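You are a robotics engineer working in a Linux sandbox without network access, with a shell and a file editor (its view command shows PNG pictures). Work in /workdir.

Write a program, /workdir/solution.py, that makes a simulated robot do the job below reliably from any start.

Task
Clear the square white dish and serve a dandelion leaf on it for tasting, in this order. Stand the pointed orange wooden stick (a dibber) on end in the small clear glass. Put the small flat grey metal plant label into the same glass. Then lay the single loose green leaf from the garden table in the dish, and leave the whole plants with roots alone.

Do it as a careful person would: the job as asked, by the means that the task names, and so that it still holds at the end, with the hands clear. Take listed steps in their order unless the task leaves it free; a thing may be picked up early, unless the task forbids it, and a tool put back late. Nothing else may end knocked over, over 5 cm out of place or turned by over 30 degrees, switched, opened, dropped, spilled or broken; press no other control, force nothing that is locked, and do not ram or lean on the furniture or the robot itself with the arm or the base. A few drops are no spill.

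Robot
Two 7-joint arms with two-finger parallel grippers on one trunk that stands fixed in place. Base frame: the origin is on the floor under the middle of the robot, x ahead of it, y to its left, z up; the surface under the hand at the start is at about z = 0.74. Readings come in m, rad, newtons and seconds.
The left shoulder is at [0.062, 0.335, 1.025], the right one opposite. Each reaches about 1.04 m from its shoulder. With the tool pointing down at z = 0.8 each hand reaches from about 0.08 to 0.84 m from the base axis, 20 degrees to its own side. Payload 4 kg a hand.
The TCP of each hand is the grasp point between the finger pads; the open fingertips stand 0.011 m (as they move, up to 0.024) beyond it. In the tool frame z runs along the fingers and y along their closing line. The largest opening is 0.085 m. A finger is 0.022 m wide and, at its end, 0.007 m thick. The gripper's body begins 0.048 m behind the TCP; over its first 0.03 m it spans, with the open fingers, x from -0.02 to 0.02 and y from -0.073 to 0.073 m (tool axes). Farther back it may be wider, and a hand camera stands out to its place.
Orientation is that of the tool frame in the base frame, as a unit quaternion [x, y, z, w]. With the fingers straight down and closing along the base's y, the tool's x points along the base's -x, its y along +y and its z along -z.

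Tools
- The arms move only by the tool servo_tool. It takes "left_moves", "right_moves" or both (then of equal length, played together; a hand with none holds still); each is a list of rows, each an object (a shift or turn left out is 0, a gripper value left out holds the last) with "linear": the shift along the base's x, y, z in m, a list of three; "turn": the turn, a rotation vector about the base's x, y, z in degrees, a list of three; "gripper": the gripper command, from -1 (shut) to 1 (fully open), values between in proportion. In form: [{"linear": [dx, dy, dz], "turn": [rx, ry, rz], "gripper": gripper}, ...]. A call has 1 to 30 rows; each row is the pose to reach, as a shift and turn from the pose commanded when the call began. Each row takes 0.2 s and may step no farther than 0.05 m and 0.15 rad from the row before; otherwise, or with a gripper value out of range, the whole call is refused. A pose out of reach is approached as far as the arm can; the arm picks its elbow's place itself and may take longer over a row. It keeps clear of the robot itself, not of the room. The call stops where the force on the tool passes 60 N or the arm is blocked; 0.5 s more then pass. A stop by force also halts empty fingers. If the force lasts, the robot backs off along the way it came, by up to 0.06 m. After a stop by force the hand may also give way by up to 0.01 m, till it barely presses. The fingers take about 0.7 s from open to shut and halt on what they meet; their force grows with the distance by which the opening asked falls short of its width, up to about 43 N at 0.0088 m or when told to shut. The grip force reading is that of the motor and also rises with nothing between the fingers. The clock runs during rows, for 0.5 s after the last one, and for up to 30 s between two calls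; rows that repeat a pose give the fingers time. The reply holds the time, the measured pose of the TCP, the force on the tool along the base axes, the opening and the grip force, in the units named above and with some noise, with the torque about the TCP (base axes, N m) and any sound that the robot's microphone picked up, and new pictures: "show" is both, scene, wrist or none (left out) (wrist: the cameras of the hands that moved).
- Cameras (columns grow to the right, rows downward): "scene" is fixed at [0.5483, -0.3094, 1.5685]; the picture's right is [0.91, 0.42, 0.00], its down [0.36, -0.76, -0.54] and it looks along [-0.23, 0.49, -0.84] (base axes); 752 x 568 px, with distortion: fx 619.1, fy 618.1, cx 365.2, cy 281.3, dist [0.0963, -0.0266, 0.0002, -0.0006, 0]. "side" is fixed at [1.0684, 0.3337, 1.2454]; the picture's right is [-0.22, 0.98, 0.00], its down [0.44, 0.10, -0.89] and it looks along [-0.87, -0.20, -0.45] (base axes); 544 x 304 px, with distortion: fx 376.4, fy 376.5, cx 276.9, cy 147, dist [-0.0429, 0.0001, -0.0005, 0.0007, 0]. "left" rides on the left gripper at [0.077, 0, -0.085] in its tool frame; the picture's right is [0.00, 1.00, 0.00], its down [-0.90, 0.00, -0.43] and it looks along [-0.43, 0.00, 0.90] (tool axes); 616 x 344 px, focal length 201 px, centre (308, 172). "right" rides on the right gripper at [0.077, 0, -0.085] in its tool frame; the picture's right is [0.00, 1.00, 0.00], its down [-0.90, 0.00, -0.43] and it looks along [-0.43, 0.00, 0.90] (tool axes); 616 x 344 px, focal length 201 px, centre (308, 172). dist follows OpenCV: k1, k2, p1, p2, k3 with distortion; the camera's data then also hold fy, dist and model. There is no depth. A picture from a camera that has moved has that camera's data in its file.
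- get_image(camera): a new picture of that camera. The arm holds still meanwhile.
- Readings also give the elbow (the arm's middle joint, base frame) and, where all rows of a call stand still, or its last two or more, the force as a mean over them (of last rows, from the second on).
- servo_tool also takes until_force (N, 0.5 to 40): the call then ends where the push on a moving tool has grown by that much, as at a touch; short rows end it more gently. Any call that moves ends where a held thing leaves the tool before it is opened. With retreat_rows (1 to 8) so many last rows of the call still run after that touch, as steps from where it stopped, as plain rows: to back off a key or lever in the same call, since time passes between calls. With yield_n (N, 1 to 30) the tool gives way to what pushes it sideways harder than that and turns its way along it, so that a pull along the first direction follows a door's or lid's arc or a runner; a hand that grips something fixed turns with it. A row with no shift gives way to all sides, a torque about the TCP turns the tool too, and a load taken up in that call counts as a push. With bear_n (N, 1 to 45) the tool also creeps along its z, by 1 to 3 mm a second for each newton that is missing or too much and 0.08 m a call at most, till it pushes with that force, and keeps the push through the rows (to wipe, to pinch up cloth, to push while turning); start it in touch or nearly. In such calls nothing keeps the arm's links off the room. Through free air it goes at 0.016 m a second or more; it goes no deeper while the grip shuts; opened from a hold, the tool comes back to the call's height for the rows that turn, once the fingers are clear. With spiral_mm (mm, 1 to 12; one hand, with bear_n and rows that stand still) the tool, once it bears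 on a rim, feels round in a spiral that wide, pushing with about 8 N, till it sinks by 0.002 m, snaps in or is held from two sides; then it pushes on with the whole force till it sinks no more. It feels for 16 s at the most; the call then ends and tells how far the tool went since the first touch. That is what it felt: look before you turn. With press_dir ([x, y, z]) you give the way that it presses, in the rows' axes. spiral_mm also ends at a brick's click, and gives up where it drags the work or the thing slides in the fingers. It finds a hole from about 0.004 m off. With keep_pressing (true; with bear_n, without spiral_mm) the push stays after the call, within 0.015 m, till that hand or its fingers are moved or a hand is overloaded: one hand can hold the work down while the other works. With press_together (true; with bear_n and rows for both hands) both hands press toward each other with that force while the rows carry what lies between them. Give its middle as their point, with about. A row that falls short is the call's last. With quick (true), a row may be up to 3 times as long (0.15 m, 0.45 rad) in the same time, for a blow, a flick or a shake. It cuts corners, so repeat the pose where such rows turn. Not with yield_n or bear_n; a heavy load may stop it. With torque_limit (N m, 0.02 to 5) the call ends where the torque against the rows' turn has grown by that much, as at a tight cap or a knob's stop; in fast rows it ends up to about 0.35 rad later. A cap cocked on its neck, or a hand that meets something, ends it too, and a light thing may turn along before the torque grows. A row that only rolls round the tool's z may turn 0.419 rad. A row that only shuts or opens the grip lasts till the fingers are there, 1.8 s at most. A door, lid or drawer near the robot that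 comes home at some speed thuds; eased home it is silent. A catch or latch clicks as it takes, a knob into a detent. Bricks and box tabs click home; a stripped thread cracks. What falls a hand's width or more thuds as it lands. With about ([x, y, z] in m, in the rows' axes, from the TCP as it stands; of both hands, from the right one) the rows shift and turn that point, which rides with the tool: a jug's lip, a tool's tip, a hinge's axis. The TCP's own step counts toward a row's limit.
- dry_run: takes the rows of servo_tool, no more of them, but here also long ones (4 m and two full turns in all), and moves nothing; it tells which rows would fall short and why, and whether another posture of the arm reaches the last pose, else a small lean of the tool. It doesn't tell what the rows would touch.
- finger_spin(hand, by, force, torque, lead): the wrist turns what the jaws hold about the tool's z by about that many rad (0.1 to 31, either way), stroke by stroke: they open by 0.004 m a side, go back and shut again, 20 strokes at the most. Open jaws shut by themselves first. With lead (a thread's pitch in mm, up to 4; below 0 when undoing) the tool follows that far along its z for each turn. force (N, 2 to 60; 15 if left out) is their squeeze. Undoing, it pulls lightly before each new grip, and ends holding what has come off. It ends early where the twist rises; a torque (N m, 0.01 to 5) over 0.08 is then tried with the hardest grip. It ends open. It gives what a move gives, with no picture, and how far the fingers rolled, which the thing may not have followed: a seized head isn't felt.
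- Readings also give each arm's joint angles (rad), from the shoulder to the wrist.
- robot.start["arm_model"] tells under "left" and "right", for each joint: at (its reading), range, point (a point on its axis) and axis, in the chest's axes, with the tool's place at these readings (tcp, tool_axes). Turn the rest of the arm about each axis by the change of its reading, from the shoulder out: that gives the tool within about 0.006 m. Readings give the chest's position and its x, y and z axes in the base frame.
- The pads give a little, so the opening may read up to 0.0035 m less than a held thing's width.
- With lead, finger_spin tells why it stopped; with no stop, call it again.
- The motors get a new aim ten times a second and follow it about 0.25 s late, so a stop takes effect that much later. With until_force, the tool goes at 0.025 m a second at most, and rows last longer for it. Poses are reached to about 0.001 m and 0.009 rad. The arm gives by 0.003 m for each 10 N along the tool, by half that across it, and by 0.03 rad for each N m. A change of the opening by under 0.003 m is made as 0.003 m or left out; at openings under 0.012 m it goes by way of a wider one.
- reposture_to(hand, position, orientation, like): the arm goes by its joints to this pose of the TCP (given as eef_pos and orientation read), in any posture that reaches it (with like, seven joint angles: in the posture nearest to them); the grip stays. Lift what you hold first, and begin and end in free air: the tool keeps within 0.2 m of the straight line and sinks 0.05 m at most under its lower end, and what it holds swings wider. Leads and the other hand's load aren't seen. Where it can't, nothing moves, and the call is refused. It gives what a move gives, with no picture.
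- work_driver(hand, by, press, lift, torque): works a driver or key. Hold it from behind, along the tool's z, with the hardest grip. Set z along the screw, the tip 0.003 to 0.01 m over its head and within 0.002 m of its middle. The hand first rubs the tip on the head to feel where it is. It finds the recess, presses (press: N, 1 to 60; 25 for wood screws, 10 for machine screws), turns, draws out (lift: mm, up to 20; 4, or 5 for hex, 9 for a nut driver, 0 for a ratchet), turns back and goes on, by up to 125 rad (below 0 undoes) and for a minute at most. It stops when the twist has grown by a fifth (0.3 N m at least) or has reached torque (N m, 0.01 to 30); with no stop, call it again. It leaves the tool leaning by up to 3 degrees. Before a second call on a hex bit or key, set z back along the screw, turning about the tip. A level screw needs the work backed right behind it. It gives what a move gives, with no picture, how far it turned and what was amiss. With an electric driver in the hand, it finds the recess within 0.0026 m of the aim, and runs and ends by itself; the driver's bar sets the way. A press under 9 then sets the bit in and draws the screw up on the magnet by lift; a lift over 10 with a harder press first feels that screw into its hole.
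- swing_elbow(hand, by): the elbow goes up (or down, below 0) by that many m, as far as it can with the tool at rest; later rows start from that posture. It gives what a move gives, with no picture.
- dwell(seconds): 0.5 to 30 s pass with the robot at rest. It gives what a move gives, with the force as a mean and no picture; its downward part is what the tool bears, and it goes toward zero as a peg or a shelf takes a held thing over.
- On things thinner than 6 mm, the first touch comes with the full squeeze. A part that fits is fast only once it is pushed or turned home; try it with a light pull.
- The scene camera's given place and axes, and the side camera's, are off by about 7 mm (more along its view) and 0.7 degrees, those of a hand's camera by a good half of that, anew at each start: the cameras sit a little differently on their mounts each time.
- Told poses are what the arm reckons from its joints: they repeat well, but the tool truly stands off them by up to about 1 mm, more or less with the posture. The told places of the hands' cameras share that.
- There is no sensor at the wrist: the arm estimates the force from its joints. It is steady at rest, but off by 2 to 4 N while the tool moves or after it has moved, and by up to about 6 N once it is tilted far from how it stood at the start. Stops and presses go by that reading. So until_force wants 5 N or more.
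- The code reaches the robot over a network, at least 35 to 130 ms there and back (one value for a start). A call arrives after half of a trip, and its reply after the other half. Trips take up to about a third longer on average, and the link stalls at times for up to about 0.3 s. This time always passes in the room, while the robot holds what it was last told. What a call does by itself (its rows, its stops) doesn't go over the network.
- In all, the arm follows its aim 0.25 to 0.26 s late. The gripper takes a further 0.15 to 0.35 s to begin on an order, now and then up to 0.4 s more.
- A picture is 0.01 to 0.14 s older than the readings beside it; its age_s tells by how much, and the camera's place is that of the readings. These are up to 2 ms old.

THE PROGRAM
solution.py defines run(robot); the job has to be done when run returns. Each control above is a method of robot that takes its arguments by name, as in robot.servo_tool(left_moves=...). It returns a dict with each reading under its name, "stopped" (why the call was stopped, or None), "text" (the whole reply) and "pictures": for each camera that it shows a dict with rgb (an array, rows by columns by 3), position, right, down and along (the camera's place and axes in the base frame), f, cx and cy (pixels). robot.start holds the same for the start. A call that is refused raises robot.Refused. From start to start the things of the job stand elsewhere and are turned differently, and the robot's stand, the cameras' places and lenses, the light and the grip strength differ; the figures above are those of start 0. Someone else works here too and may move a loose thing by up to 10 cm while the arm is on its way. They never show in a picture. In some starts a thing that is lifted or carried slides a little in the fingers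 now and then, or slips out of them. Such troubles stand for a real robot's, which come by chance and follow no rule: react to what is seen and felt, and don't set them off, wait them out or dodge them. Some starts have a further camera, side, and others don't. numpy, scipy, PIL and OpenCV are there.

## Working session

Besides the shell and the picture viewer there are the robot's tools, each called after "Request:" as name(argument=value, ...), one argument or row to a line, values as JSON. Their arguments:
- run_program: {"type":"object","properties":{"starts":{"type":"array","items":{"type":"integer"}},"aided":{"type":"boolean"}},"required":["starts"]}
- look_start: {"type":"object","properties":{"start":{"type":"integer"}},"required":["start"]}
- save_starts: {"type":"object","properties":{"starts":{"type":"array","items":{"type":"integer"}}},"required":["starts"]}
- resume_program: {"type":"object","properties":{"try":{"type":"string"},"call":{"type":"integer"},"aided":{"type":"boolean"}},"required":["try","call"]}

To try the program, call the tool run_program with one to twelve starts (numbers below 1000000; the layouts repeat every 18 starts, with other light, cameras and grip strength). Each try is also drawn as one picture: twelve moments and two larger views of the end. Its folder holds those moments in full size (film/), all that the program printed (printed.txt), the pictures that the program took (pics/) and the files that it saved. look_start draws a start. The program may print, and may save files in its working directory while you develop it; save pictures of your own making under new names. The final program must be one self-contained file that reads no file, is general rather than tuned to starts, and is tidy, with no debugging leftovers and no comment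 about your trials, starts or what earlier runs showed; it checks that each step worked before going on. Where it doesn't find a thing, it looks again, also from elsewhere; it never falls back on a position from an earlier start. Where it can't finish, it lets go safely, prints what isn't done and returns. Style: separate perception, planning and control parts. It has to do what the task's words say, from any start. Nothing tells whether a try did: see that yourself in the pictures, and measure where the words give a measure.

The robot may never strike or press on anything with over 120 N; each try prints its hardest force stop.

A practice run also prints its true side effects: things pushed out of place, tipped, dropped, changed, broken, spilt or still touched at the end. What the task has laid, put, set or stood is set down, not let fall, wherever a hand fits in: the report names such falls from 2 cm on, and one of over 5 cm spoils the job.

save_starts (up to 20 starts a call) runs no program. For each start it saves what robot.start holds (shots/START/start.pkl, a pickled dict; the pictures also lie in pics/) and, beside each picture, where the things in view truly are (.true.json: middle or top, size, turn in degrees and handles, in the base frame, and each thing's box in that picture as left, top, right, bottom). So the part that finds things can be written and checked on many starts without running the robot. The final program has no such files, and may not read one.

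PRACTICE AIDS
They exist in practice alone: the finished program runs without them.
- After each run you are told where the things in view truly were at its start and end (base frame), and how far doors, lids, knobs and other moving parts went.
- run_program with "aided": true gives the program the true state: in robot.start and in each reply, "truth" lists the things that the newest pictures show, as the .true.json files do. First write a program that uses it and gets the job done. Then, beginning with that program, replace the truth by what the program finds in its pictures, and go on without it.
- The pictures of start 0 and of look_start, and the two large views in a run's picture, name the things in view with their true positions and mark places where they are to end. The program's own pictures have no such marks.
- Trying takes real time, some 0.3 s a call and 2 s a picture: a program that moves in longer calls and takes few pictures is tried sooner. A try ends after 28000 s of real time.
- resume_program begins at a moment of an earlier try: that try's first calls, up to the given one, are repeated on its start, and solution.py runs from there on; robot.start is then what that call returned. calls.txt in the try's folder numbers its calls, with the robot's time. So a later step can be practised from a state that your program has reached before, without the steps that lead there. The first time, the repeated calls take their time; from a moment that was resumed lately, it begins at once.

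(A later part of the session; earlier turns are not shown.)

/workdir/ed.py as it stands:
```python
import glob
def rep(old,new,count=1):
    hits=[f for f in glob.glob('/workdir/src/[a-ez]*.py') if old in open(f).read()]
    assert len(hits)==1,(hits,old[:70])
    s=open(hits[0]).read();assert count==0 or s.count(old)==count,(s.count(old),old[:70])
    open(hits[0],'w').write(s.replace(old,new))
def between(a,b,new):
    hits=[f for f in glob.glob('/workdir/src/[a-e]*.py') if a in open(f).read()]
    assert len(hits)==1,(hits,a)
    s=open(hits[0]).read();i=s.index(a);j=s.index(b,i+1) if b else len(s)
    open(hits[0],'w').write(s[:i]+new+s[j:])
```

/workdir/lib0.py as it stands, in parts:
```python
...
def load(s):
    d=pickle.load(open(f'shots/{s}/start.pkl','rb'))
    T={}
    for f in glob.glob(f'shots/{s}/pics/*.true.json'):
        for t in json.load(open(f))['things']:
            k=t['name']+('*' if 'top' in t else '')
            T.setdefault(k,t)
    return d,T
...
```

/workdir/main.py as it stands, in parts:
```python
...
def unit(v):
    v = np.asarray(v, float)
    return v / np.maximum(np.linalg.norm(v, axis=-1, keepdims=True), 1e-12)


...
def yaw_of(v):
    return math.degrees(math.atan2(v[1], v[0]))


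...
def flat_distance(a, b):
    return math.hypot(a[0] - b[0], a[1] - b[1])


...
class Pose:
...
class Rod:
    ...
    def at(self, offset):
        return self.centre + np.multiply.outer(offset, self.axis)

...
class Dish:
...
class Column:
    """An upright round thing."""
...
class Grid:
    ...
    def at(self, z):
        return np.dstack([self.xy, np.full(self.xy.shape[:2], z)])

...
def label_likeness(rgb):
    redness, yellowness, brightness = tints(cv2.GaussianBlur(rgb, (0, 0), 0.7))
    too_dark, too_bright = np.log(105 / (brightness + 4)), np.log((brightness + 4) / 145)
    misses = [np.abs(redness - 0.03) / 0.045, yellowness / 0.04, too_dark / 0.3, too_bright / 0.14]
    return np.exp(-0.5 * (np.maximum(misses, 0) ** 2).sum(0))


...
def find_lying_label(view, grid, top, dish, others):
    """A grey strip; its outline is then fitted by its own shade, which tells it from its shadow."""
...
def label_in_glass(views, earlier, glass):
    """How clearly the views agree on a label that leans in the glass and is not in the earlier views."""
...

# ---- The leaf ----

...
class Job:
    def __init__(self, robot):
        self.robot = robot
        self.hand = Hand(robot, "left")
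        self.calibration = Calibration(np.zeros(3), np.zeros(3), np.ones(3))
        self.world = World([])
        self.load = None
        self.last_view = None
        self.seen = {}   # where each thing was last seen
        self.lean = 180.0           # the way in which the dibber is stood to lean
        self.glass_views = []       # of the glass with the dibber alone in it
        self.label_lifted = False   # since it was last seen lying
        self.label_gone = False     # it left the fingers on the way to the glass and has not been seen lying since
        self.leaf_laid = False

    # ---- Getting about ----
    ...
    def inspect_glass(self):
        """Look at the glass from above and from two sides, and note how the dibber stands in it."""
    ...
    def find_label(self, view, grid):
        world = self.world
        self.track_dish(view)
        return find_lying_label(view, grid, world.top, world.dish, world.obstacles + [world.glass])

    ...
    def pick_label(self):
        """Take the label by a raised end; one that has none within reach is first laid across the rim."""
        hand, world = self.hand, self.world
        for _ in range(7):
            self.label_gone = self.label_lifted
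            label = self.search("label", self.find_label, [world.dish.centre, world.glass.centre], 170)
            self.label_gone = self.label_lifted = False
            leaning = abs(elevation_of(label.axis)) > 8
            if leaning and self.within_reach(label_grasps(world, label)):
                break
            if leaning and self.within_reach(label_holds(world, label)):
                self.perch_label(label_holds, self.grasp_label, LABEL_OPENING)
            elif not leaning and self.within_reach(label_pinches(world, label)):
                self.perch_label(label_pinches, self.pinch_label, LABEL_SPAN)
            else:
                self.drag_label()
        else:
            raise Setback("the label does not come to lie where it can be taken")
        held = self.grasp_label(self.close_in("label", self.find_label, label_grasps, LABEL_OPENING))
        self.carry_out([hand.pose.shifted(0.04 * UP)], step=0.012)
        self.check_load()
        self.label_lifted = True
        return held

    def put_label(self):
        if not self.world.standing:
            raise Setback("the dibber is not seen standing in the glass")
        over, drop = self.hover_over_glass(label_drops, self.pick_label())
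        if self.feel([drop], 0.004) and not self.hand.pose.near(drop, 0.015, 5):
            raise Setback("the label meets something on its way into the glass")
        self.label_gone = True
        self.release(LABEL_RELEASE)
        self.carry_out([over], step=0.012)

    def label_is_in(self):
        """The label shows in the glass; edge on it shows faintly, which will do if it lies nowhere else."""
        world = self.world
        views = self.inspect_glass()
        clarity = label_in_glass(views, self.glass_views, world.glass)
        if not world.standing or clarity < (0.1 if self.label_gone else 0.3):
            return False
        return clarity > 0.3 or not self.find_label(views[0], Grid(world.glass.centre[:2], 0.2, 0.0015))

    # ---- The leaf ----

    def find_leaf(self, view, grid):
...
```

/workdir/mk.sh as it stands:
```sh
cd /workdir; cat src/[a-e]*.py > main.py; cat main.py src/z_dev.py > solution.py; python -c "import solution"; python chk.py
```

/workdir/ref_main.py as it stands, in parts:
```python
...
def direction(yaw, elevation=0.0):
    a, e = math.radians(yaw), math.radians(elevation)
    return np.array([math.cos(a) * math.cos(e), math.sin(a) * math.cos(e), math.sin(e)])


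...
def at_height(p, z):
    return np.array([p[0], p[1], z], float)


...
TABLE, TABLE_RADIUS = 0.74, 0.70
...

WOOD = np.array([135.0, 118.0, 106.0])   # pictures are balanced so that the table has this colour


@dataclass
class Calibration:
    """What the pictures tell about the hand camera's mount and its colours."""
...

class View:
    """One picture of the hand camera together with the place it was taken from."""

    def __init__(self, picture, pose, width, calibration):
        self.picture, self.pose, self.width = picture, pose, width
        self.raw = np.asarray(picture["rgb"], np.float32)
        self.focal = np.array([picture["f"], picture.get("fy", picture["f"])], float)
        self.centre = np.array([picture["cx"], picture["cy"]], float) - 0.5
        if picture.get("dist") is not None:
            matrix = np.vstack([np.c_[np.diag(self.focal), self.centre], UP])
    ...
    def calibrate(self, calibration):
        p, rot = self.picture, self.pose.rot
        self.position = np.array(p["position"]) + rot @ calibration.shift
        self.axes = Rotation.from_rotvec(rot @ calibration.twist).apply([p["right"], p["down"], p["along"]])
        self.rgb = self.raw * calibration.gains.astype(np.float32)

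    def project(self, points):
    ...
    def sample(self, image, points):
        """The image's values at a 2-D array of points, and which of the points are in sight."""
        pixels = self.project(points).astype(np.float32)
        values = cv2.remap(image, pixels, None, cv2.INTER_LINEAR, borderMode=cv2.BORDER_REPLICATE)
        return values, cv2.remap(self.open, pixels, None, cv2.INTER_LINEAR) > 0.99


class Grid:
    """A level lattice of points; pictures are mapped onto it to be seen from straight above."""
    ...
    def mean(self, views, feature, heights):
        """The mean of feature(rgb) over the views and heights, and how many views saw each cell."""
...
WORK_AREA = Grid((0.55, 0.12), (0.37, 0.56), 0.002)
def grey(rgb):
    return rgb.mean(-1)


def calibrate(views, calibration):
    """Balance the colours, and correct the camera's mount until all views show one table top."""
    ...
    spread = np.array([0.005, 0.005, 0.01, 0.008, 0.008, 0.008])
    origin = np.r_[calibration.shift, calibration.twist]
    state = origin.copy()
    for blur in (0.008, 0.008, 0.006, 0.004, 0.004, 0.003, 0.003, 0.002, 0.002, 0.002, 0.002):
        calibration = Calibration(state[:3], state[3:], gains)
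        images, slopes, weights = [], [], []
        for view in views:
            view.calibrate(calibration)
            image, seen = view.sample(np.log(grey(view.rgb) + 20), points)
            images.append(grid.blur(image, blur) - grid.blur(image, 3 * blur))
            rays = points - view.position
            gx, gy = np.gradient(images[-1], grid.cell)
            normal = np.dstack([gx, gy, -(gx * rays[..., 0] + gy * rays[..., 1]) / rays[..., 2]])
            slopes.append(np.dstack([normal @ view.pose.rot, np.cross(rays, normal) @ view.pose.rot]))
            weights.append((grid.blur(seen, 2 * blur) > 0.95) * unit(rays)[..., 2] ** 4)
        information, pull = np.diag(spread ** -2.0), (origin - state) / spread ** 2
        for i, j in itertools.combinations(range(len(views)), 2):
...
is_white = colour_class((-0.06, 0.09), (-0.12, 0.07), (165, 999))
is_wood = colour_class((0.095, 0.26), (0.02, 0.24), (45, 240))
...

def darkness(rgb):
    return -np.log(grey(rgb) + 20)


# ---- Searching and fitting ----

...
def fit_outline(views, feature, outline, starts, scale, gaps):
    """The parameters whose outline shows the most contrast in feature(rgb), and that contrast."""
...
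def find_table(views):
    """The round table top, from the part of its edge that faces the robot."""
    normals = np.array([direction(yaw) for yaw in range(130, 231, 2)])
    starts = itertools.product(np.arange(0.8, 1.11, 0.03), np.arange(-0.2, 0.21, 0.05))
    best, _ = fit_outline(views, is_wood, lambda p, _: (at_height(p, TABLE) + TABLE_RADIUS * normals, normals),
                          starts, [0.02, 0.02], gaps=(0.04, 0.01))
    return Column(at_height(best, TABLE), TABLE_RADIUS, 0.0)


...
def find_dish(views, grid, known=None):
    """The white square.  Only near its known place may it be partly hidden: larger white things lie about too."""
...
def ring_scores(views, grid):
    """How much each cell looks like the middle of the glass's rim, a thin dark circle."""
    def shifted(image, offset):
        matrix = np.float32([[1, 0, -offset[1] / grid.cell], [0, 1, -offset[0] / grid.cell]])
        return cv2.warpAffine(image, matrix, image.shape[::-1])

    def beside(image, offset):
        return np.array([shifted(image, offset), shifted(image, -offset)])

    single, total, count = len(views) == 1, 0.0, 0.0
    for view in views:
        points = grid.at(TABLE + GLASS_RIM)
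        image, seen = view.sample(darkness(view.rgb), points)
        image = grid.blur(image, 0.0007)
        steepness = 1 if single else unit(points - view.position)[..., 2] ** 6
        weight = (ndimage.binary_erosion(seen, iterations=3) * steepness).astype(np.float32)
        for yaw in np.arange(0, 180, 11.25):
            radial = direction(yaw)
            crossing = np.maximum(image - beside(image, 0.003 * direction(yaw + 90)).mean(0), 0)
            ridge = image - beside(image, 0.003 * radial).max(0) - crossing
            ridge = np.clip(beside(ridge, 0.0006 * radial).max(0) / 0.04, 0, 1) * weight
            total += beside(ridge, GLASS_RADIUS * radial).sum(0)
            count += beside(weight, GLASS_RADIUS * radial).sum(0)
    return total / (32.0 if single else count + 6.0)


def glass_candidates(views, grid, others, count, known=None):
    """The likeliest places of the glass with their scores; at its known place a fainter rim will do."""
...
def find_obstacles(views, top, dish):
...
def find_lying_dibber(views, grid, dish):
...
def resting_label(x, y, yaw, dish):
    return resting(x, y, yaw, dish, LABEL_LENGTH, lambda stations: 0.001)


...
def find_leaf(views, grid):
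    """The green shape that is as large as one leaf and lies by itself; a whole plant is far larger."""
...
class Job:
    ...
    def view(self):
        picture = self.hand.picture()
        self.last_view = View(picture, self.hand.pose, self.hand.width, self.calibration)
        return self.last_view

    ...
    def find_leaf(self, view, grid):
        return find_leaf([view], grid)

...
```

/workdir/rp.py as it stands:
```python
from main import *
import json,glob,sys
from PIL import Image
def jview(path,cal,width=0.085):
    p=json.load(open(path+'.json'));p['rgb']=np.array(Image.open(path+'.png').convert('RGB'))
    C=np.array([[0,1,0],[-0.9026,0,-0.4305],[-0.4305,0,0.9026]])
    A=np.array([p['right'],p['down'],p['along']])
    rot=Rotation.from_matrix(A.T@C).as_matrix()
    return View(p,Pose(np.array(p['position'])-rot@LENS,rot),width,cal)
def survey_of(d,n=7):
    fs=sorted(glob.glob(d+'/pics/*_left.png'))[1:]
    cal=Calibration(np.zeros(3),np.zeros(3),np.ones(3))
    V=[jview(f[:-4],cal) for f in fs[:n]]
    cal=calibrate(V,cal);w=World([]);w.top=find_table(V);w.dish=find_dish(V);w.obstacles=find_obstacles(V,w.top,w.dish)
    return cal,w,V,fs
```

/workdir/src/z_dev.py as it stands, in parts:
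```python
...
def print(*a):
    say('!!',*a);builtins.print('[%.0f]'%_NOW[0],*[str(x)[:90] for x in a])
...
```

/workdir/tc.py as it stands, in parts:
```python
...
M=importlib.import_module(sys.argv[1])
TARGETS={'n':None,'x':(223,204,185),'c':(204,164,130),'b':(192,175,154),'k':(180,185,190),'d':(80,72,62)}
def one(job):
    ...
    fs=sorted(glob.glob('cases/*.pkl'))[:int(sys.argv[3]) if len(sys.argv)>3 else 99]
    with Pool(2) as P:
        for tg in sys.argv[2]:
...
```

```bash
cd /workdir; cat > e1.py <<'E'
from ed import *
rep('''class View:
    """One picture''','''def restored(rgb, burnt):
    """Colours whose burnt-out channels are made up from the others: white, leaf green or the tints of wood."""
    def raised(value, guess, share):
        return value + share * np.maximum(guess - value, 0)

    (red, green, blue), burnt = np.moveaxis(rgb, -1, 0), np.moveaxis(burnt, -1, 0)
    blue = raised(blue, np.maximum(np.minimum(red, green), WHITE * burnt.min(0)), burnt[2])
    leafy = red * np.clip(red / (blue + 1), 1.0, 1.5) ** 0.6 * (1 - burnt[0])
    green = raised(green, np.maximum(blue, leafy), burnt[1])
    red = raised(red, green * np.clip(green / (blue + 1), 1.0, 1.45), burnt[0])
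    return np.dstack([red, green, blue])


class View:
    """One picture''')
rep('''has this colour
''','''has this colour
WHITE = 215.0                            # the dish's brightness in such a picture
''')
rep('''        self.rgb = self.raw * calibration.gains.astype(np.float32)
''','''        balanced = self.raw * calibration.gains.astype(np.float32)
        self.darkness = -np.log(grey(balanced) + 20)
        self.rgb = restored(balanced, np.clip((self.raw - 246) / 6, 0, 1))
''')
rep("view.sample(np.log(grey(view.rgb) + 20), points)","view.sample(view.darkness, points)")
rep("view.sample(darkness(view.rgb), points)","view.sample(view.darkness, points)")
rep('''def darkness(rgb):
    return -np.log(grey(rgb) + 20)


''','')
E
python e1.py; sh mk.sh; sed -i "s/'k':(180,185,190)/'k':(200,190,180)/" tc.py; time python tc.py main xck 4
```

```text
unused: [] []
long: []
x 221 table#1 125.2
x 227 table#1 147.4; leaf_ang#5 4.3
x 230 leaf_ang#5 5.3; leaf_ang#28 4.8
x 231 table#1 143.5; leaf_ang#5 6.2
== x cal 0.1 gain 0.1 table 134.4 dish 0.2 obst36 0.0 obst140 0.0 obst40 1.5 obst24 0.0 lying_dibber 0.4 lying_dibber_ang 0.2 leaf 1.9 leaf_ang 4.8 gsurvey 0.0 glass 1.2 -gscore 0.0 standing_dibber 0.2 standing_dibber_ang 0.2 lying_label 0.4 lying_label_ang 0.4 -lig 9.9 lid 0.0
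== c cal 0.0 gain 0.1 table 2.5 dish 0.1 obst36 0.0 obst140 0.0 obst40 0.0 obst24 0.0 lying_dibber 0.2 lying_dibber_ang 0.1 leaf 2.0 leaf_ang 2.3 gsurvey 0.0 glass 0.0 -gscore 0.0 standing_dibber 0.1 standing_dibber_ang 0.2 lying_label 0.1 lying_label_ang 0.2 -lig 8.8 lid 0.0
== k cal 0.1 gain 0.1 table 3.3 dish 0.2 obst36 0.0 obst140 0.0 obst40 0.0 obst24 0.0 lying_dibber 0.3 lying_dibber_ang 0.1 leaf 2.2 leaf_ang 1.2 gsurvey 0.0 glass 0.5 -gscore 0.0 standing_dibber 0.1 standing_dibber_ang 0.1 lying_label 0.2 lying_label_ang 0.3 -lig 8.4 lid 0.0
real	2m26.208s
user	4m40.121s
sys	0m1.423s
```

```bash
cd /workdir; cat > e1.py <<'E'
from ed import *
rep('''    """The round table top, from the part of its edge that faces the robot."""
''','''    """The round table top, from the part of its edge that faces the robot; in bright pictures it is white there."""
''')
rep('''    best, _ = fit_outline(views, is_wood, lambda p, _: (at_height(p, TABLE) + TABLE_RADIUS * normals, normals),
                          starts, [0.02, 0.02], gaps=(0.04, 0.01))
''','''    best, _ = fit_outline(views, lambda rgb: is_wood(rgb) | is_white(rgb),
                          lambda p, _: (at_height(p, TABLE) + TABLE_RADIUS * normals, normals),
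                          starts, [0.02, 0.02], gaps=(0.04, 0.01))
''')
E
python e1.py; sh mk.sh; cat > t31.py <<'E'
from rp import *
for d in sys.argv[1:]:
    fs=sorted(glob.glob('runs/'+d+'/pics/*_left.png'))[1:]
    cal=Calibration(np.zeros(3),np.zeros(3),np.ones(3))
    V=[jview(f[:-4],cal) for f in fs[:7]]
    cal=calibrate(V,cal);top=find_table(V);dish=find_dish(V,WORK_AREA);ob=find_obstacles(V,top,dish)
    print(d,cal,top,dish,[o.centre[:2].round(3) for o in ob],sep='\n')
    print(find_lying_dibber(V,WORK_AREA,dish),find_leaf(V,WORK_AREA),glass_candidates(V, Grid((0.5, 0.15), (0.3, 0.45), 0.0015), ob, 3),sep='\n')
    if '241' in d:
        Image.fromarray(np.vstack([np.hstack([V[i].rgb,V[i+1].rgb]) for i in (0,3)]).clip(0,255).astype(np.uint8)).save('v241c.png')
E
python t31.py 062_start241 062_start242
```

```text
unused: [] []
long: []
062_start241
Calibration(shift=array([ 0.00017533, -0.00317894,  0.00327445]), twist=array([-0.00373579, -0.00290915, -0.00285226]), gains=array([0.57886781, 0.56073656, 0.56533333]))
Column(centre=array([0.92509901, 0.03716803, 0.74      ]), radius=0.7, height=0.0)
Dish(centre=array([0.47743341, 0.19083824, 0.74      ]), yaw=np.float64(70.97448000748099))
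[array([0.456, 0.087]), array([0.66 , 0.507]), array([0.618, 0.102]), array([0.708, 0.051])]
Rod(centre=array([0.43043447, 0.16183487, 0.75970378]), axis=array([-0.94014319,  0.32438557,  0.10442593]))
Rod(centre=array([ 0.42700105, -0.12724834,  0.742     ]), axis=array([ 0.56315516, -0.82635117,  0.        ]))
[(array([0.3005, 0.1005, 0.74  ]), 0.712643563747406), (array([0.266, 0.381, 0.74 ]), 0.24550475180149078), (array([ 0.593, -0.042,  0.74 ]), 0.2021356225013733)]
062_start242
Calibration(shift=array([ 0.00328682,  0.00076833, -0.00443793]), twist=array([-0.00025897,  0.00426138, -0.00042391]), gains=array([1.06313928, 1.05982756, 1.13113797]))
Column(centre=array([0.90201243, 0.04689244, 0.74      ]), radius=0.7, height=0.0)
Dish(centre=array([0.47788971, 0.19029573, 0.74      ]), yaw=np.float64(71.3203136853744))
[array([0.456, 0.084]), array([0.663, 0.507]), array([0.618, 0.102]), array([0.711, 0.048])]
Rod(centre=array([0.43121172, 0.16073195, 0.75970378]), axis=array([-0.94136028,  0.32083649,  0.10442593]))
Rod(centre=array([ 0.42487044, -0.12355082,  0.742     ]), axis=array([ 0.62205557, -0.7829731 ,  0.        ]))
[(array([0.3635, 0.4065, 0.74  ]), 0.6657719016075134), (array([0.293, 0.582, 0.74 ]), 0.24520140886306763), (array([ 0.593, -0.045,  0.74 ]), 0.2433062344789505)]
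```

View /workdir/v241c.png

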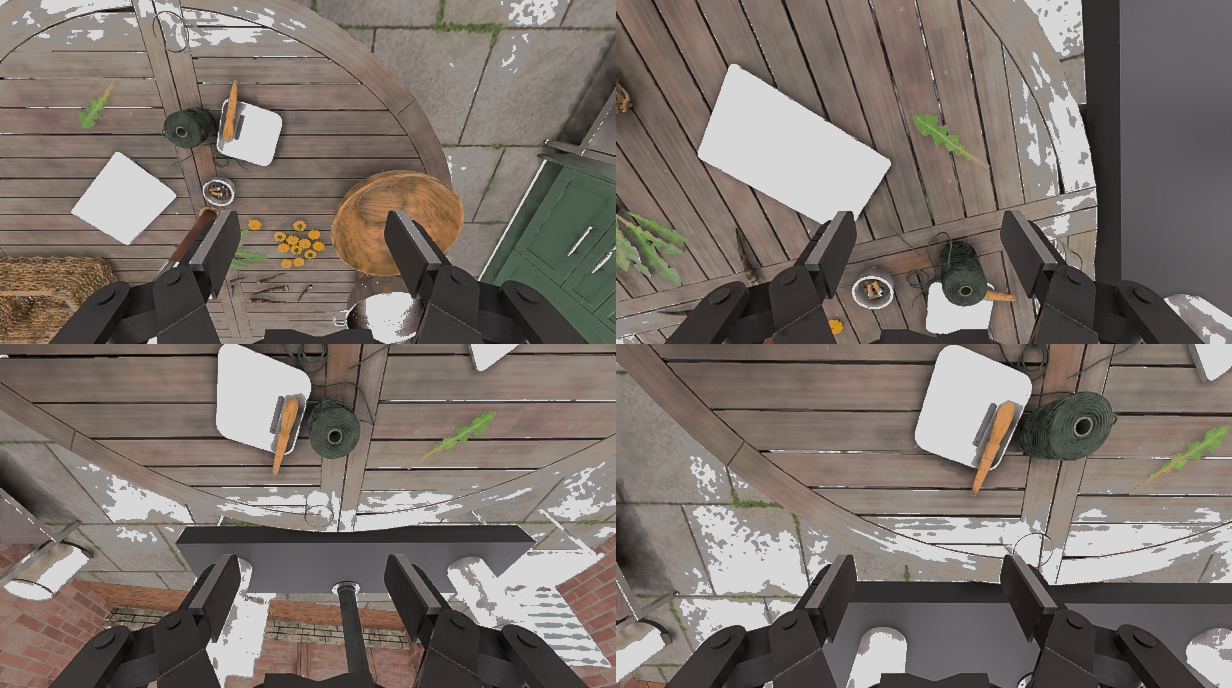

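```bash
cd /workdir; time python tc.py main nxd
```

```text
n 232 -lig#26 32.5(ref 0.18)
n 234 -lig#21 46.1(ref 0.04); -lig#29 33.8(ref 0.16)
n 235 -lig#26 23.3(ref 0.27)
n 237 -lig#26 24.5(ref 0.25)
n 239 -lig#45 39.7(ref 0.10)
== n cal 0.0 gain 0.0 table 1.1 dish 0.0 obst36 0.0 obst140 0.0 obst40 0.0 obst24 0.0 lying_dibber 0.1 lying_dibber_ang 0.0 leaf 0.0 leaf_ang 0.0 gsurvey 0.0 glass 0.0 -gscore 0.0 standing_dibber 0.0 standing_dibber_ang 0.0 lying_label 0.0 lying_label_ang 0.0 -lig 14.5 lid 0.0
x 227 leaf_ang#5 4.3
x 230 leaf_ang#5 5.3; leaf_ang#28 4.8
x 231 leaf_ang#5 6.2
x 232 table#1 40.3; -lig#26 32.6(ref 0.18); leaf_ang#29 4.9
x 233 leaf_ang#5 5.1
x 234 leaf_ang#5 5.9; -lig#21 35.2(ref 0.04); -lig#29 31.3(ref 0.16)
x 235 leaf_ang#5 4.8; -lig#26 25.8(ref 0.27)
x 236 leaf_ang#5 5.1; leaf_ang#28 5.4
x 237 leaf_ang#5 5.1; -lig#26 24.9(ref 0.25)
x 238 leaf_ang#5 4.5
x 239 leaf_ang#5 6.4; -lig#45 40.2(ref 0.10)
== x cal 0.1 gain 0.1 table 2.8 dish 0.3 obst36 0.0 obst140 0.0 obst40 0.0 obst24 0.0 lying_dibber 0.5 lying_dibber_ang 0.3 leaf 3.0 leaf_ang 5.1 gsurvey 0.0 glass 1.0 -gscore 0.0 standing_dibber 0.1 standing_dibber_ang 0.1 lying_label 0.2 lying_label_ang 0.4 -lig 14.4 lid 0.0
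d 232 -lig#26 32.0(ref 0.18)
Still running in the background as job /tmp/bash_jobs.1000/20e20c061c68 (pid 15297).
```

```bash
cd /workdir; for f in runs/05[2-9]*/out.txt runs/06*/out.txt; do v=$(grep -o "label_in_glass [0-9.]*s [-0-9.]*" $f | awk '{printf "%s ",$3}'); [ -n "$v" ] && echo -n "${f:5:3}_${f:14:3}: $v| "; done; echo; grep -n "label_in_glass\|!!\|find_lying_label" runs/060_start239/out.txt | cut -c1-150; sleep 100; cat /tmp/bash_jobs.1000/20e20c061c68/stdout | tail -8
```

```text
053_212: 0.4 | 053_213: 0.49 | 053_214: 0.01 0.74 | 053_215: 0.54 | 053_216: 0.31 | 053_217: 0.2 | 053_218: 0.01 0.17 | 053_219: 0.24 | 053_220: 0.28 | 057_221: 0.39 | 057_222: 0.33 | 057_223: 0.36 | 057_224: 0.11 0.22 0.64 | 057_225: 0.02 0.74 | 057_226: 0.5 | 057_227: 0.44 | 057_228: 0.32 | 057_229: 0.27 | 060_230: 0.32 | 060_231: 0.7 | 060_232: 0.18 | 060_233: 0.57 | 060_234: 0.04 0.16 | 060_235: 0.27 | 060_236: 0.57 | 060_237: 0.25 | 060_238: 0.49 | 060_239: 0.1 0.58 | 061_221: 0.16 | 061_223: 0.27 | 061_226: 0.35 | 061_230: 0.54 | 061_232: 0.61 | 061_237: 0.46 | 
21:[ 67.2 c35] !! a move was cut short: stopped in row 5 (left hand): the held thing left the tool; the commanded pose is now the measured one
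41:[107.1 c60] !! a move was cut short: stopped in row 4 (left hand): the held thing left the tool; the commanded pose is now the measured one
60:[145.2 c83] !! a move was cut short: stopped in row 5 (left hand): the held thing left the tool; the commanded pose is now the measured one
97:[231.2 c133] find_lying_label 0.7s (513.3,172.3,746.7) yaw 157.9 el 0.0 c0.92 
102:[237.5 c137] find_lying_label 0.7s (513.1,172.3,746.7) yaw 157.9 el 0.0 c0.9 
111:[258.8 c156] find_lying_label 0.8s (473.5,185.7,754.1) yaw 160.7 el 14.6 c0.7 
116:[264.1 c160] find_lying_label 0.7s (472.9,185.5,754.1) yaw 160.5 el 14.8 c0.75 
121:[271.8 c165] !! a move was cut short: stopped in row 5 (left hand): the held thing left the tool; the commanded pose is now the measured one
128:[288.2 c176] label_in_glass 0.3s 0.1 
131:[293.4 c179] find_lying_label 0.6s (469.6,188.5,754.9) yaw 166.2 el 16.4 c0.77 
136:[298.1 c183] find_lying_label 0.8s (469.8,188.1,754.9) yaw 165.3 el 16.4 c0.78 
150:[332.3 c203] label_in_glass 0.2s 0.58 
170:[378.9 c229] !! The job is done.
x 234 leaf_ang#5 5.9; -lig#21 35.2(ref 0.04); -lig#29 31.3(ref 0.16)
x 235 leaf_ang#5 4.8; -lig#26 25.8(ref 0.27)
x 236 leaf_ang#5 5.1; leaf_ang#28 5.4
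x 237 leaf_ang#5 5.1; -lig#26 24.9(ref 0.25)
x 238 leaf_ang#5 4.5
x 239 leaf_ang#5 6.4; -lig#45 40.2(ref 0.10)
== x cal 0.1 gain 0.1 table 2.8 dish 0.3 obst36 0.0 obst140 0.0 obst40 0.0 obst24 0.0 lying_dibber 0.5 lying_dibber_ang 0.3 leaf 3.0 leaf_ang 5.1 gsurvey 0.0 glass 1.0 -gscore 0.0 standing_dibber 0.1 standing_dibber_ang 0.1 lying_label 0.2 lying_label_ang 0.4 -lig 14.4 lid 0.0
d 232 -lig#26 32.0(ref 0.18)
```

```bash
cd /workdir; cat /tmp/bash_jobs.1000/20e20c061c68/stdout | grep "^d\|== d"; cat > e1.py <<'E'
from ed import *
between("        self.lean = 180.0  ","        self.leaf_laid = False",'''        self.lean = 180.0             # the way in which the dibber is stood to lean
        self.glass_views = []         # of the glass with the dibber alone in it
        self.label_lifted = False     # since it was last seen lying; so too the next two
        self.label_released = False   # inside the glass
        self.label_missing = False    # in a search of the whole table
''')
rep("            self.label_gone = self.label_lifted\n","            self.label_missing = self.label_lifted\n")
rep("self.label_gone = self.label_lifted = False","self.label_lifted = self.label_released = self.label_missing = False")
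rep("        self.label_gone = True\n","        self.label_released = True\n")
between("    def label_is_in(self):","    # ---- The leaf",'''    def label_is_in(self):
        """The label shows in the glass.  Edge on it hardly shows; then it has to have gone there and nowhere else."""
        world = self.world
        views = self.inspect_glass()
        if not world.standing:
            return False
        clarity = label_in_glass(views, self.glass_views, world.glass)
        signs = sum([clarity > 0.1, self.label_released, self.label_missing])
        return clarity > 0.3 or signs >= 2 and not self.find_label(views[0], Grid(world.glass.centre[:2], 0.2, 0.0015))

''')
E
python e1.py; sh mk.sh; grep -n "label_gone" main.py
```

```text
d 232 -lig#26 32.0(ref 0.18)
Still running in the background as job /tmp/bash_jobs.1000/90b36d934f97 (pid 15505).
```

Request:
run_program(
  starts=[241,1039],
)

```text
start 241: the program ran to its end; ended at 539 s after 348 calls; force stops 0; side effects: none; picture: runs/068_start241/film.png
truly, at the start (base frame, m): wooden dibber middle [0.43, 0.162, 0.76], turned 161.0 degrees; small glass top [0.3, 0.101, 0.749], turned 30.0 degrees; zinc plant label middle [0.465, 0.171, 0.747], turned -22.0 degrees; dandelion leaf middle [0.42, -0.121, 0.741], its own corners [[0.368, -0.068, 0.741], [0.431, -0.165, 0.743], [0.464, -0.154, 0.743], [0.373, -0.064, 0.741]], 100% lying open; dish top [0.478, 0.191, 0.746], turned 71.0 degrees; twine spool middle [0.456, 0.086, 0.778], turned 90.0 degrees; short twine middle [0.541, 0.027, 0.741]; twine end middle [0.502, 0.082, 0.752]; twine coil middle [0.542, 0.114, 0.742]; small glass middle [0.3, 0.101, 0.769], turned 30.0 degrees; cigarette stub middle [0.611, 0.096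, 0.76], turned 98.0 degrees; cigarette stub middle [0.618, 0.086, 0.753], turned 170.0 degrees; cigarette stub middle [0.625, 0.098, 0.76], turned 78.0 degrees; chopping board middle [0.664, -0.161, 0.744], turned -48.0 degrees; cigarette stub middle [0.624, 0.097, 0.753], turned -174.0 degrees; cigarette stub middle [0.617, 0.108, 0.753], turned 174.0 degrees
truly, at the end (base frame, m): wooden dibber middle [0.286, 0.087, 0.812], turned -134.0 degrees; small glass top [0.3, 0.101, 0.749], turned 30.0 degrees; zinc plant label middle [0.3, 0.104, 0.771], turned 0.0 degrees; dandelion leaf middle [0.475, 0.2, 0.75], its own corners [[0.461, 0.264, 0.763], [0.473, 0.156, 0.747], [0.508, 0.157, 0.751], [0.465, 0.263, 0.757]], 100% lying open; dish top [0.476, 0.192, 0.746], turned 71.0 degrees; square dish middle [0.476, 0.192, 0.749], turned 71.0 degrees; twine spool middle [0.456, 0.086, 0.778], turned 90.0 degrees; twine end middle [0.502, 0.082, 0.752]; twine coil middle [0.542, 0.114, 0.742]; small glass middle [0.3, 0.101, 0.769], turned 30.0 degrees; cigarette stub middle [0.611, 0.096, 0.76], turned 98.0 degrees; cigarette stub middle [0.622, 0.119, 0.753], turned -178.0 degrees; cigarette stub middle [0.617, 0.108, 0.753], turned 174.0 degrees; cigarette stub middle [0.625, 0.098, 0.76], turned 78.0 degrees; ashtray middle [0.62, 0.102, 0.753], turned 90.0 degrees; cigarette stub middle [0.624, 0.097, 0.753], turned -174.0 degrees
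[178] the label is no longer where it was
[212] the label is no longer where it was
[265] the label is no longer where it was
[332] the label is no longer where it was
[396] the label is no longer where it was
[539] The job is done.

start 1039: the program ran to its end; ended at 257 s after 127 calls; force stops 0; side effects: none; picture: runs/068_start1039/film.png
truly, at the start (base frame, m): wooden dibber middle [0.53, 0.163, 0.76], turned 161.0 degrees; small glass top [0.363, 0.129, 0.749], turned -83.0 degrees; zinc plant label middle [0.564, 0.171, 0.747], turned -22.0 degrees; dandelion leaf middle [0.52, -0.121, 0.741], its own corners [[0.468, -0.068, 0.741], [0.531, -0.165, 0.743], [0.564, -0.154, 0.743], [0.473, -0.064, 0.741]], 100% lying open; dish top [0.577, 0.191, 0.746], turned 71.0 degrees; twine spool middle [0.556, 0.086, 0.778], turned 90.0 degrees; short twine middle [0.641, 0.027, 0.741]; twine end middle [0.602, 0.082, 0.752]; square dish middle [0.577, 0.191, 0.749], turned 71.0 degrees; small glass middle [0.363, 0.129, 0.769], turned -83.0 degrees; chopping board middle [0.764, -0.16, 0.744], turned -48.0 degrees; twine coil middle [0.642, 0.114, 0.742]; cigarette stub middle [0.711, 0.097, 0.76], turned 98.0 degrees; cigarette stub middle [0.718, 0.087, 0.753], turned 170.0 degrees; cigarette stub middle [0.725, 0.099, 0.76], turned 78.0 degrees; cigarette stub middle [0.724, 0.098, 0.753], turned -174.0 degrees
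truly, at the end (base frame, m): wooden dibber middle [0.343, 0.134, 0.812], turned 165.0 degrees; small glass top [0.363, 0.129, 0.749], turned -83.0 degrees; zinc plant label middle [0.364, 0.128, 0.776], turned -12.0 degrees; dandelion leaf middle [0.571, 0.19, 0.75], its own corners [[0.536, 0.252, 0.757], [0.57, 0.147, 0.747], [0.605, 0.147, 0.751], [0.534, 0.249, 0.761]], 100% lying open; dish top [0.577, 0.191, 0.746], turned 71.0 degrees; square dish middle [0.577, 0.191, 0.749], turned 71.0 degrees; twine spool middle [0.556, 0.086, 0.778], turned 90.0 degrees; twine end middle [0.602, 0.082, 0.752]; twine coil middle [0.642, 0.114, 0.742]; cigarette stub middle [0.711, 0.097, 0.76], turned 98.0 degrees; cigarette stub middle [0.722, 0.12, 0.753], turned -178.0 degrees; cigarette stub middle [0.717, 0.109, 0.753], turned 174.0 degrees; cigarette stub middle [0.725, 0.099, 0.76], turned 78.0 degrees; small glass middle [0.363, 0.129, 0.769], turned -83.0 degrees; ashtray middle [0.72, 0.103, 0.753], turned 90.0 degrees; cigarette stub middle [0.724, 0.098, 0.753], turned -174.0 degrees
[257] The job is done.
```

```bash
cd /workdir; cat /tmp/bash_jobs.1000/90b36d934f97/stdout; cat /tmp/bash_jobs.1000/20e20c061c68/stdout | grep "^d\|== d"; cat /tmp/bash_jobs.1000/20e20c061c68/rc; grep "label\|!!" runs/068_start241/out.txt | cut -c1-140 | head -50
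```

```text
d 232 -lig#26 32.0(ref 0.18)
unused: [] []
long: []
d 232 -lig#26 32.0(ref 0.18)
[107.8 c56] find_lying_label 0.7s (464.5,169.7,746.7) yaw 157.7 el 0.0 c0.94 
[107.8 c56] label_pinches 0.0s 6
[107.8 c57] label_pinches 0.0s 6
[113.3 c59] chose the label (464.5,169.7,764.4) h248 z(-0.00,-0.00,-1.00) room 22.1
[114.1 c60] find_lying_label 0.5s (465.2,170.0,746.7) yaw 157.5 el 0.0 c0.97 
[114.1 c60] label_pinches 0.0s 6
[114.1 c61] label_perches 0.1s 24
[138.1 c82] find_lying_label 0.5s None c0.33 
[141.2 c85] find_lying_label 0.7s None c0.37 
[145.7 c88] find_lying_label 0.6s None c0.15 
[150.7 c91] find_lying_label 0.5s None c0.28 
[154.5 c94] find_lying_label 0.5s None c0.23 
[158.5 c97] find_lying_label 0.5s None c0.39 
[162.4 c100] find_lying_label 0.4s None c0.23 
[166.3 c103] find_lying_label 0.5s None c0.04 
[170.3 c106] find_lying_label 0.5s (482.6,237.3,753.7) yaw 70.2 el 14.0 c0.62 
[174.0 c109] find_lying_label 0.4s (340.4,199.2,741.0) yaw 88.9 el 0.0 c0.63 
[174.0 c109] label_pinches 0.0s 6
[174.0 c110] label_pinches 0.0s 6
[177.4 c112] chose the label (340.4,199.2,758.7) h179 z(-0.00,0.00,-1.00) room 13.5
[178.2 c113] find_lying_label 0.5s None c0.41 
[178.2 c113] !! the label is no longer where it was
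[194.9 c124] label_in_glass 0.2s 0.15 
[201.4 c127] find_lying_label 0.5s None c0.35 
[204.9 c130] find_lying_label 0.5s (482.2,237.4,753.7) yaw 71.4 el 14.0 c0.79 
[204.9 c130] label_grasps 0.0s 22
[204.9 c131] label_grasps 0.0s 22
[211.5 c133] chose the label (490.1,260.8,778.6) h71 z(-0.16,-0.47,-0.87) room 49.4
[212.3 c134] find_lying_label 0.5s None c0.3 
[212.3 c134] !! the label is no longer where it was
[233.4 c146] label_in_glass 0.2s 0.22 
[239.8 c149] find_lying_label 0.5s None c0.12 
[243.2 c152] find_lying_label 0.5s None c0.12 
[247.4 c155] find_lying_label 0.5s None c0.34 
[252.2 c158] find_lying_label 0.6s None c0.33 
[256.2 c161] find_lying_label 0.9s (234.6,-111.6,741.0) yaw 100.3 el 0.0 c0.55 
[260.8 c164] find_lying_label 0.4s (305.4,-162.9,741.0) yaw 86.6 el 0.0 c0.51 
[260.8 c164] label_pinches 0.0s 6
[260.8 c165] label_pinches 0.0s 6
[264.2 c167] chose the label (305.4,-162.9,758.7) h177 z(-0.00,0.00,-1.00) room 169.4
[265.0 c168] find_lying_label 0.5s None c0.41 
[265.0 c168] !! the label is no longer where it was
[281.6 c179] label_in_glass 0.2s 0.28 
[288.2 c182] find_lying_label 0.5s (270.7,-223.5,741.0) yaw 113.9 el 0.0 c0.48 
[291.3 c185] find_lying_label 0.3s None c0.4 
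[296.4 c188] find_lying_label 0.5s (339.9,20.9,741.0) yaw -0.6 el 0.0 c0.65 
[300.2 c191] find_lying_label 0.4s None c0.4 
[304.3 c194] find_lying_label 0.5s None c0.41 
[309.0 c197] find_lying_label 0.5s None c0.29 
[312.8 c200] find_lying_label 0.5s None c0.4 cat: /tmp/bash_jobs.1000/20e20c061c68/rc: No such file or directory
```

```bash
cd /workdir; ps aux | grep tc.py | head; cat /tmp/bash_jobs.1000/20e20c061c68/stderr | tail -5; cat > t32.py <<'E'
import pickle,sys
from main import *
from PIL import Image
log=pickle.load(open('runs/068_start241/log.pkl','rb'))
cal=Calibration(np.array([0.00017533, -0.00317894,  0.00327445]),np.array([-0.00373579, -0.00290915, -0.00285226]),np.array([0.57886781, 0.56073656, 0.56533333]))
def view(c):
    r=log[c][2];return View(r['pictures']['left'],Pose(np.array(r['left_eef_pos']),Rotation.from_quat(r['left_orientation']).as_matrix()),r['left_width'],cal)
if __name__=='__main__':
    rows=[]
    for c,p in ((82,(0.48,0.21)),(130,(0.48,0.21)),(134,(0.48,0.21)),(109,(0.34,0.2))):
        v=view(c);g=Grid(p,0.075,0.0005).at(0.75)
        rows.append(np.vstack([v.sample(x.astype(np.float32),g)[0] for x in (v.raw,v.rgb,np.dstack([label_likeness(v.rgb)*255]*3))]))
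    Image.fromarray(np.hstack(rows).clip(0,255).astype(np.uint8)).save('v.png')
E
python t32.py
```

```text
agent    18644  0.0  0.0   4320  2640 ?        S    03:30   0:00 grep tc.py
```

View /workdir/v.png

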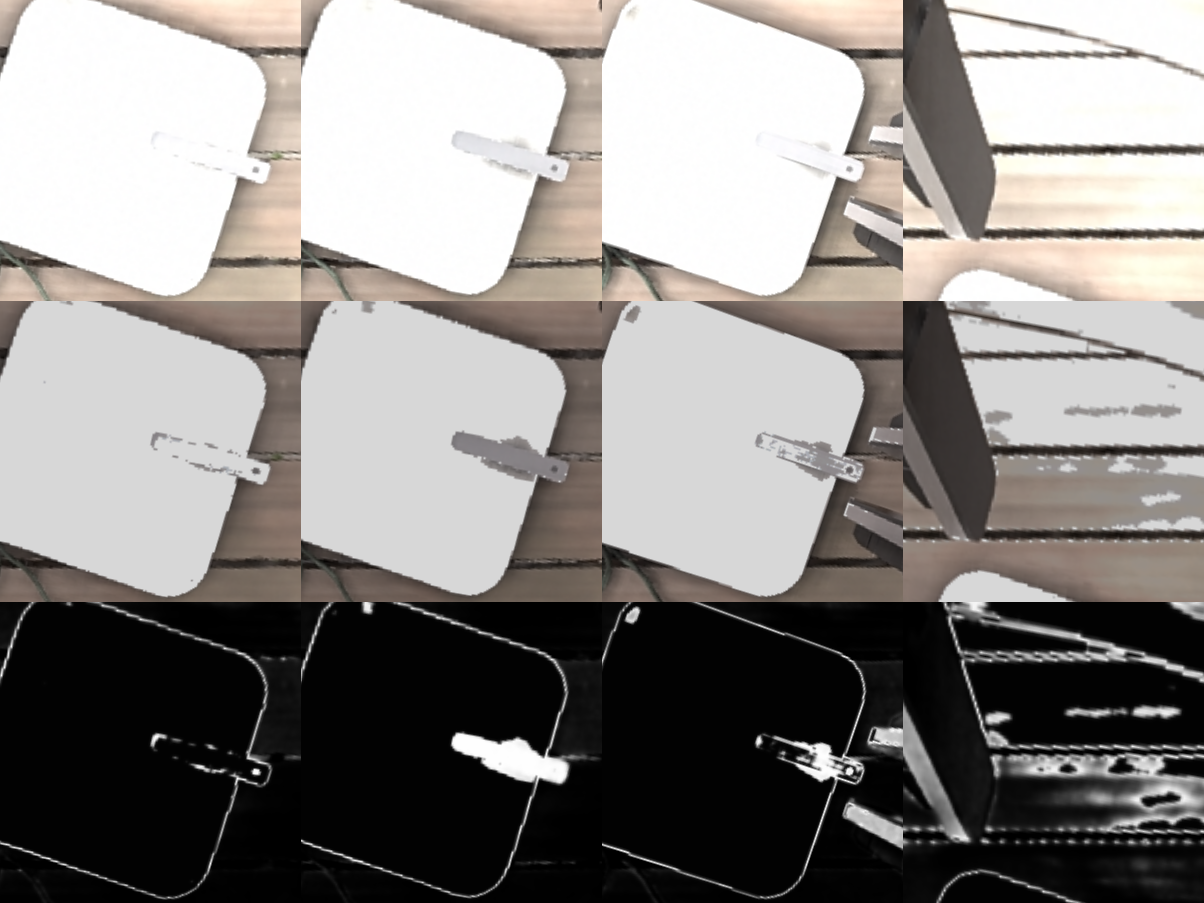

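```bash
cd /workdir; kill -- -$(cat /tmp/bash_jobs.1000/20e20c061c68/pid); sed -i 's/with Pool(2) as P/with Pool(2,maxtasksperchild=1) as P/' tc.py; grep "label_in_glass\|chose the label\|!!" runs/068_start241/out.txt | cut -c1-100 | tail -14; cat > t33.py <<'E'
import main as M
from t32 import *
dish=Dish(np.array([0.4765,0.1915,0.74]),71.0);top=Column(np.array([0.925,0.037,0.74]),0.7,0)
others=[Column(np.array([0.456,0.087,0.74]),0.036,0.079),Column(np.array([0.66,0.507,0.74]),0.14,0.112),Column(np.array([0.618,0.102,0.74]),0.04,0.027),Column(np.array([0.708,0.051,0.74]),0.024,1.5),Column(np.array([0.3,0.101,0.74]),0.027,0.058)]
calls=[int(l.split('c')[1].split(']')[0]) for l in open('runs/068_start241/out.txt') if 'find_lying_label' in l]
out=[]
for c in calls:
    v=view(c);a=unit(v.axes[2]*1.0);p=v.position+(0.74-v.position[2])*np.array(v.pose.rot@[0.0,0,1])/v.pose.rot[2,2]
    near=flat_distance(v.position,(0.48,0.22))<0.13
    r=find_lying_label(v,Grid((0.48,0.21) if near else v.position[:2],0.2,0.0015),top,dish,others)
    if r is None:out.append('%d:%s'%(c,'MISS' if near else '-'))
    elif flat_distance(r.centre,(0.482,0.237))<0.01:out.append('%d:ok(%.1f,%.1f,%.0f)'%(c,r.centre[0]*1e3-482,r.centre[1]*1e3-237,yaw_of(r.axis)%180))
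    elif flat_distance(r.centre,(0.465,0.171))<0.01:out.append('%d:flat'%c)
    else:out.append('%d:FALSE'%c)
print(' '.join(o for o in out if not o.endswith('-')))
E
python t33.py
```

```text
[212.3 c134] !! the label is no longer where it was
[233.4 c146] label_in_glass 0.2s 0.22 
[264.2 c167] chose the label (305.4,-162.9,758.7) h177 z(-0.00,0.00,-1.00) room 169.4
[265.0 c168] !! the label is no longer where it was
[281.6 c179] label_in_glass 0.2s 0.28 
[331.6 c215] chose the label (340.9,198.0,758.7) h179 z(-0.00,0.00,-1.00) room 12.9
[332.5 c216] !! the label is no longer where it was
[349.1 c227] label_in_glass 0.2s 0.09 
[394.8 c260] chose the label (341.6,255.6,758.7) h176 z(-0.00,0.00,-1.00) room 65.8
[395.6 c261] !! the label is no longer where it was
[418.8 c275] label_in_glass 0.2s 0.15 
[461.8 c302] chose the label (490.5,260.5,778.6) h71 z(-0.16,-0.47,-0.87) room 49.3
[500.6 c324] label_in_glass 0.2s 0.31 
[539.4 c348] !! The job is done.
56:flat 60:flat 82:MISS 85:MISS 97:MISS 106:ok(0.8,0.6,70) 109:FALSE 113:MISS 127:MISS 130:ok(0.2,0.4,71) 134:MISS 149:MISS 152:MISS 164:FALSE 188:MISS 203:MISS 209:ok(0.1,0.5,72) 212:FALSE 216:MISS 230:FALSE 233:MISS 248:MISS 254:ok(0.7,0.8,69) 257:MISS 261:MISS 278:MISS 281:MISS 290:FALSE 296:ok(0.4,0.5,71) 299:ok(0.2,0.2,71) 303:ok(0.5,-0.2,70)
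```

```bash
cd /workdir; cat > t34.py <<'E'
from t32 import *
rod=resting_label(0.4823,0.2374,71,Dish(np.array([0.4765,0.1915,0.74]),71.0));n=unit(np.cross(rod.axis,direction(161)))
for c in (82,85,97,106,113,127,130,134,149,152,209,254,296,299,303):
    v=view(c);val=v.sample(v.raw,rod.at(np.linspace(-0.02,0.015,21))[None])[0][0]
    print(c,((v.position-rod.centre)*1e3).round(),v.axes[2].round(2),'axis.n %.2f ray.n %.2f'%(-v.axes[2]@n,unit(v.position-rod.centre)@n),np.median(val,0).round(),val[:,2].std().round(1))
v=view(82);d=v.sample(v.raw,Grid((0.47,0.18),0.02,0.001).at(0.746))[0];print(np.percentile(d.min(-1),[1,10,50]),d.mean((0,1)))
E
python t34.py
```

```text
82 [  3. -67. 202.] [-0.27  0.04 -0.96] axis.n 0.92 ray.n 0.99 [255. 255. 255.] 0.3
85 [ 17. -48. 202.] [-0.27  0.05 -0.96] axis.n 0.92 ray.n 0.99 [255. 255. 255.] 0.3
97 [-76. -89. 262.] [-0.27  0.04 -0.96] axis.n 0.92 ray.n 0.98 [251. 251. 254.] 1.1
106 [103. -39. 262.] [-0.27  0.04 -0.96] axis.n 0.92 ray.n 0.90 [238. 239. 243.] 4.3
113 [-64. -37. 137.] [-0.43  0.   -0.9 ] axis.n 0.84 ray.n 0.94 [255. 255. 255.] 0.5
127 [-122.  -38.  202.] [-0.27  0.04 -0.96] axis.n 0.92 ray.n 0.90 [255. 255. 255.] 0.4
130 [ 15. -48. 203.] [-0.27  0.04 -0.96] axis.n 0.92 ray.n 0.99 [232. 232. 236.] 1.8
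134 [  9.  16. 168.] [-0.03 -0.07 -1.  ] axis.n 0.95 ray.n 0.94 [252. 251. 255.] 1.3
149 [ 21.  -1. 202.] [-0.27  0.04 -0.96] axis.n 0.92 ray.n 0.96 [255. 255. 255.] 0.4
152 [ 15. -46. 203.] [-0.27  0.04 -0.96] axis.n 0.92 ray.n 0.99 [253. 253. 255.] 0.5
209 [103. 160. 263.] [-0.27  0.05 -0.96] axis.n 0.92 ray.n 0.65 [240. 239. 243.] 2.3
254 [103. 162. 262.] [-0.26  0.04 -0.96] axis.n 0.92 ray.n 0.65 [248. 248. 251.] 2.7
296 [-77. -90. 262.] [-0.27  0.04 -0.96] axis.n 0.92 ray.n 0.98 [236. 235. 238.] 1.6
299 [ 21.  -0. 203.] [-0.27  0.04 -0.96] axis.n 0.92 ray.n 0.96 [233. 233. 237.] 2.3
303 [  9.  15. 169.] [-0.03 -0.07 -1.  ] axis.n 0.95 ray.n 0.94 [248. 247. 252.] 1.5
[253.21777344 254.         254.71875   ] [254.73715 254.72545 254.71532]
```

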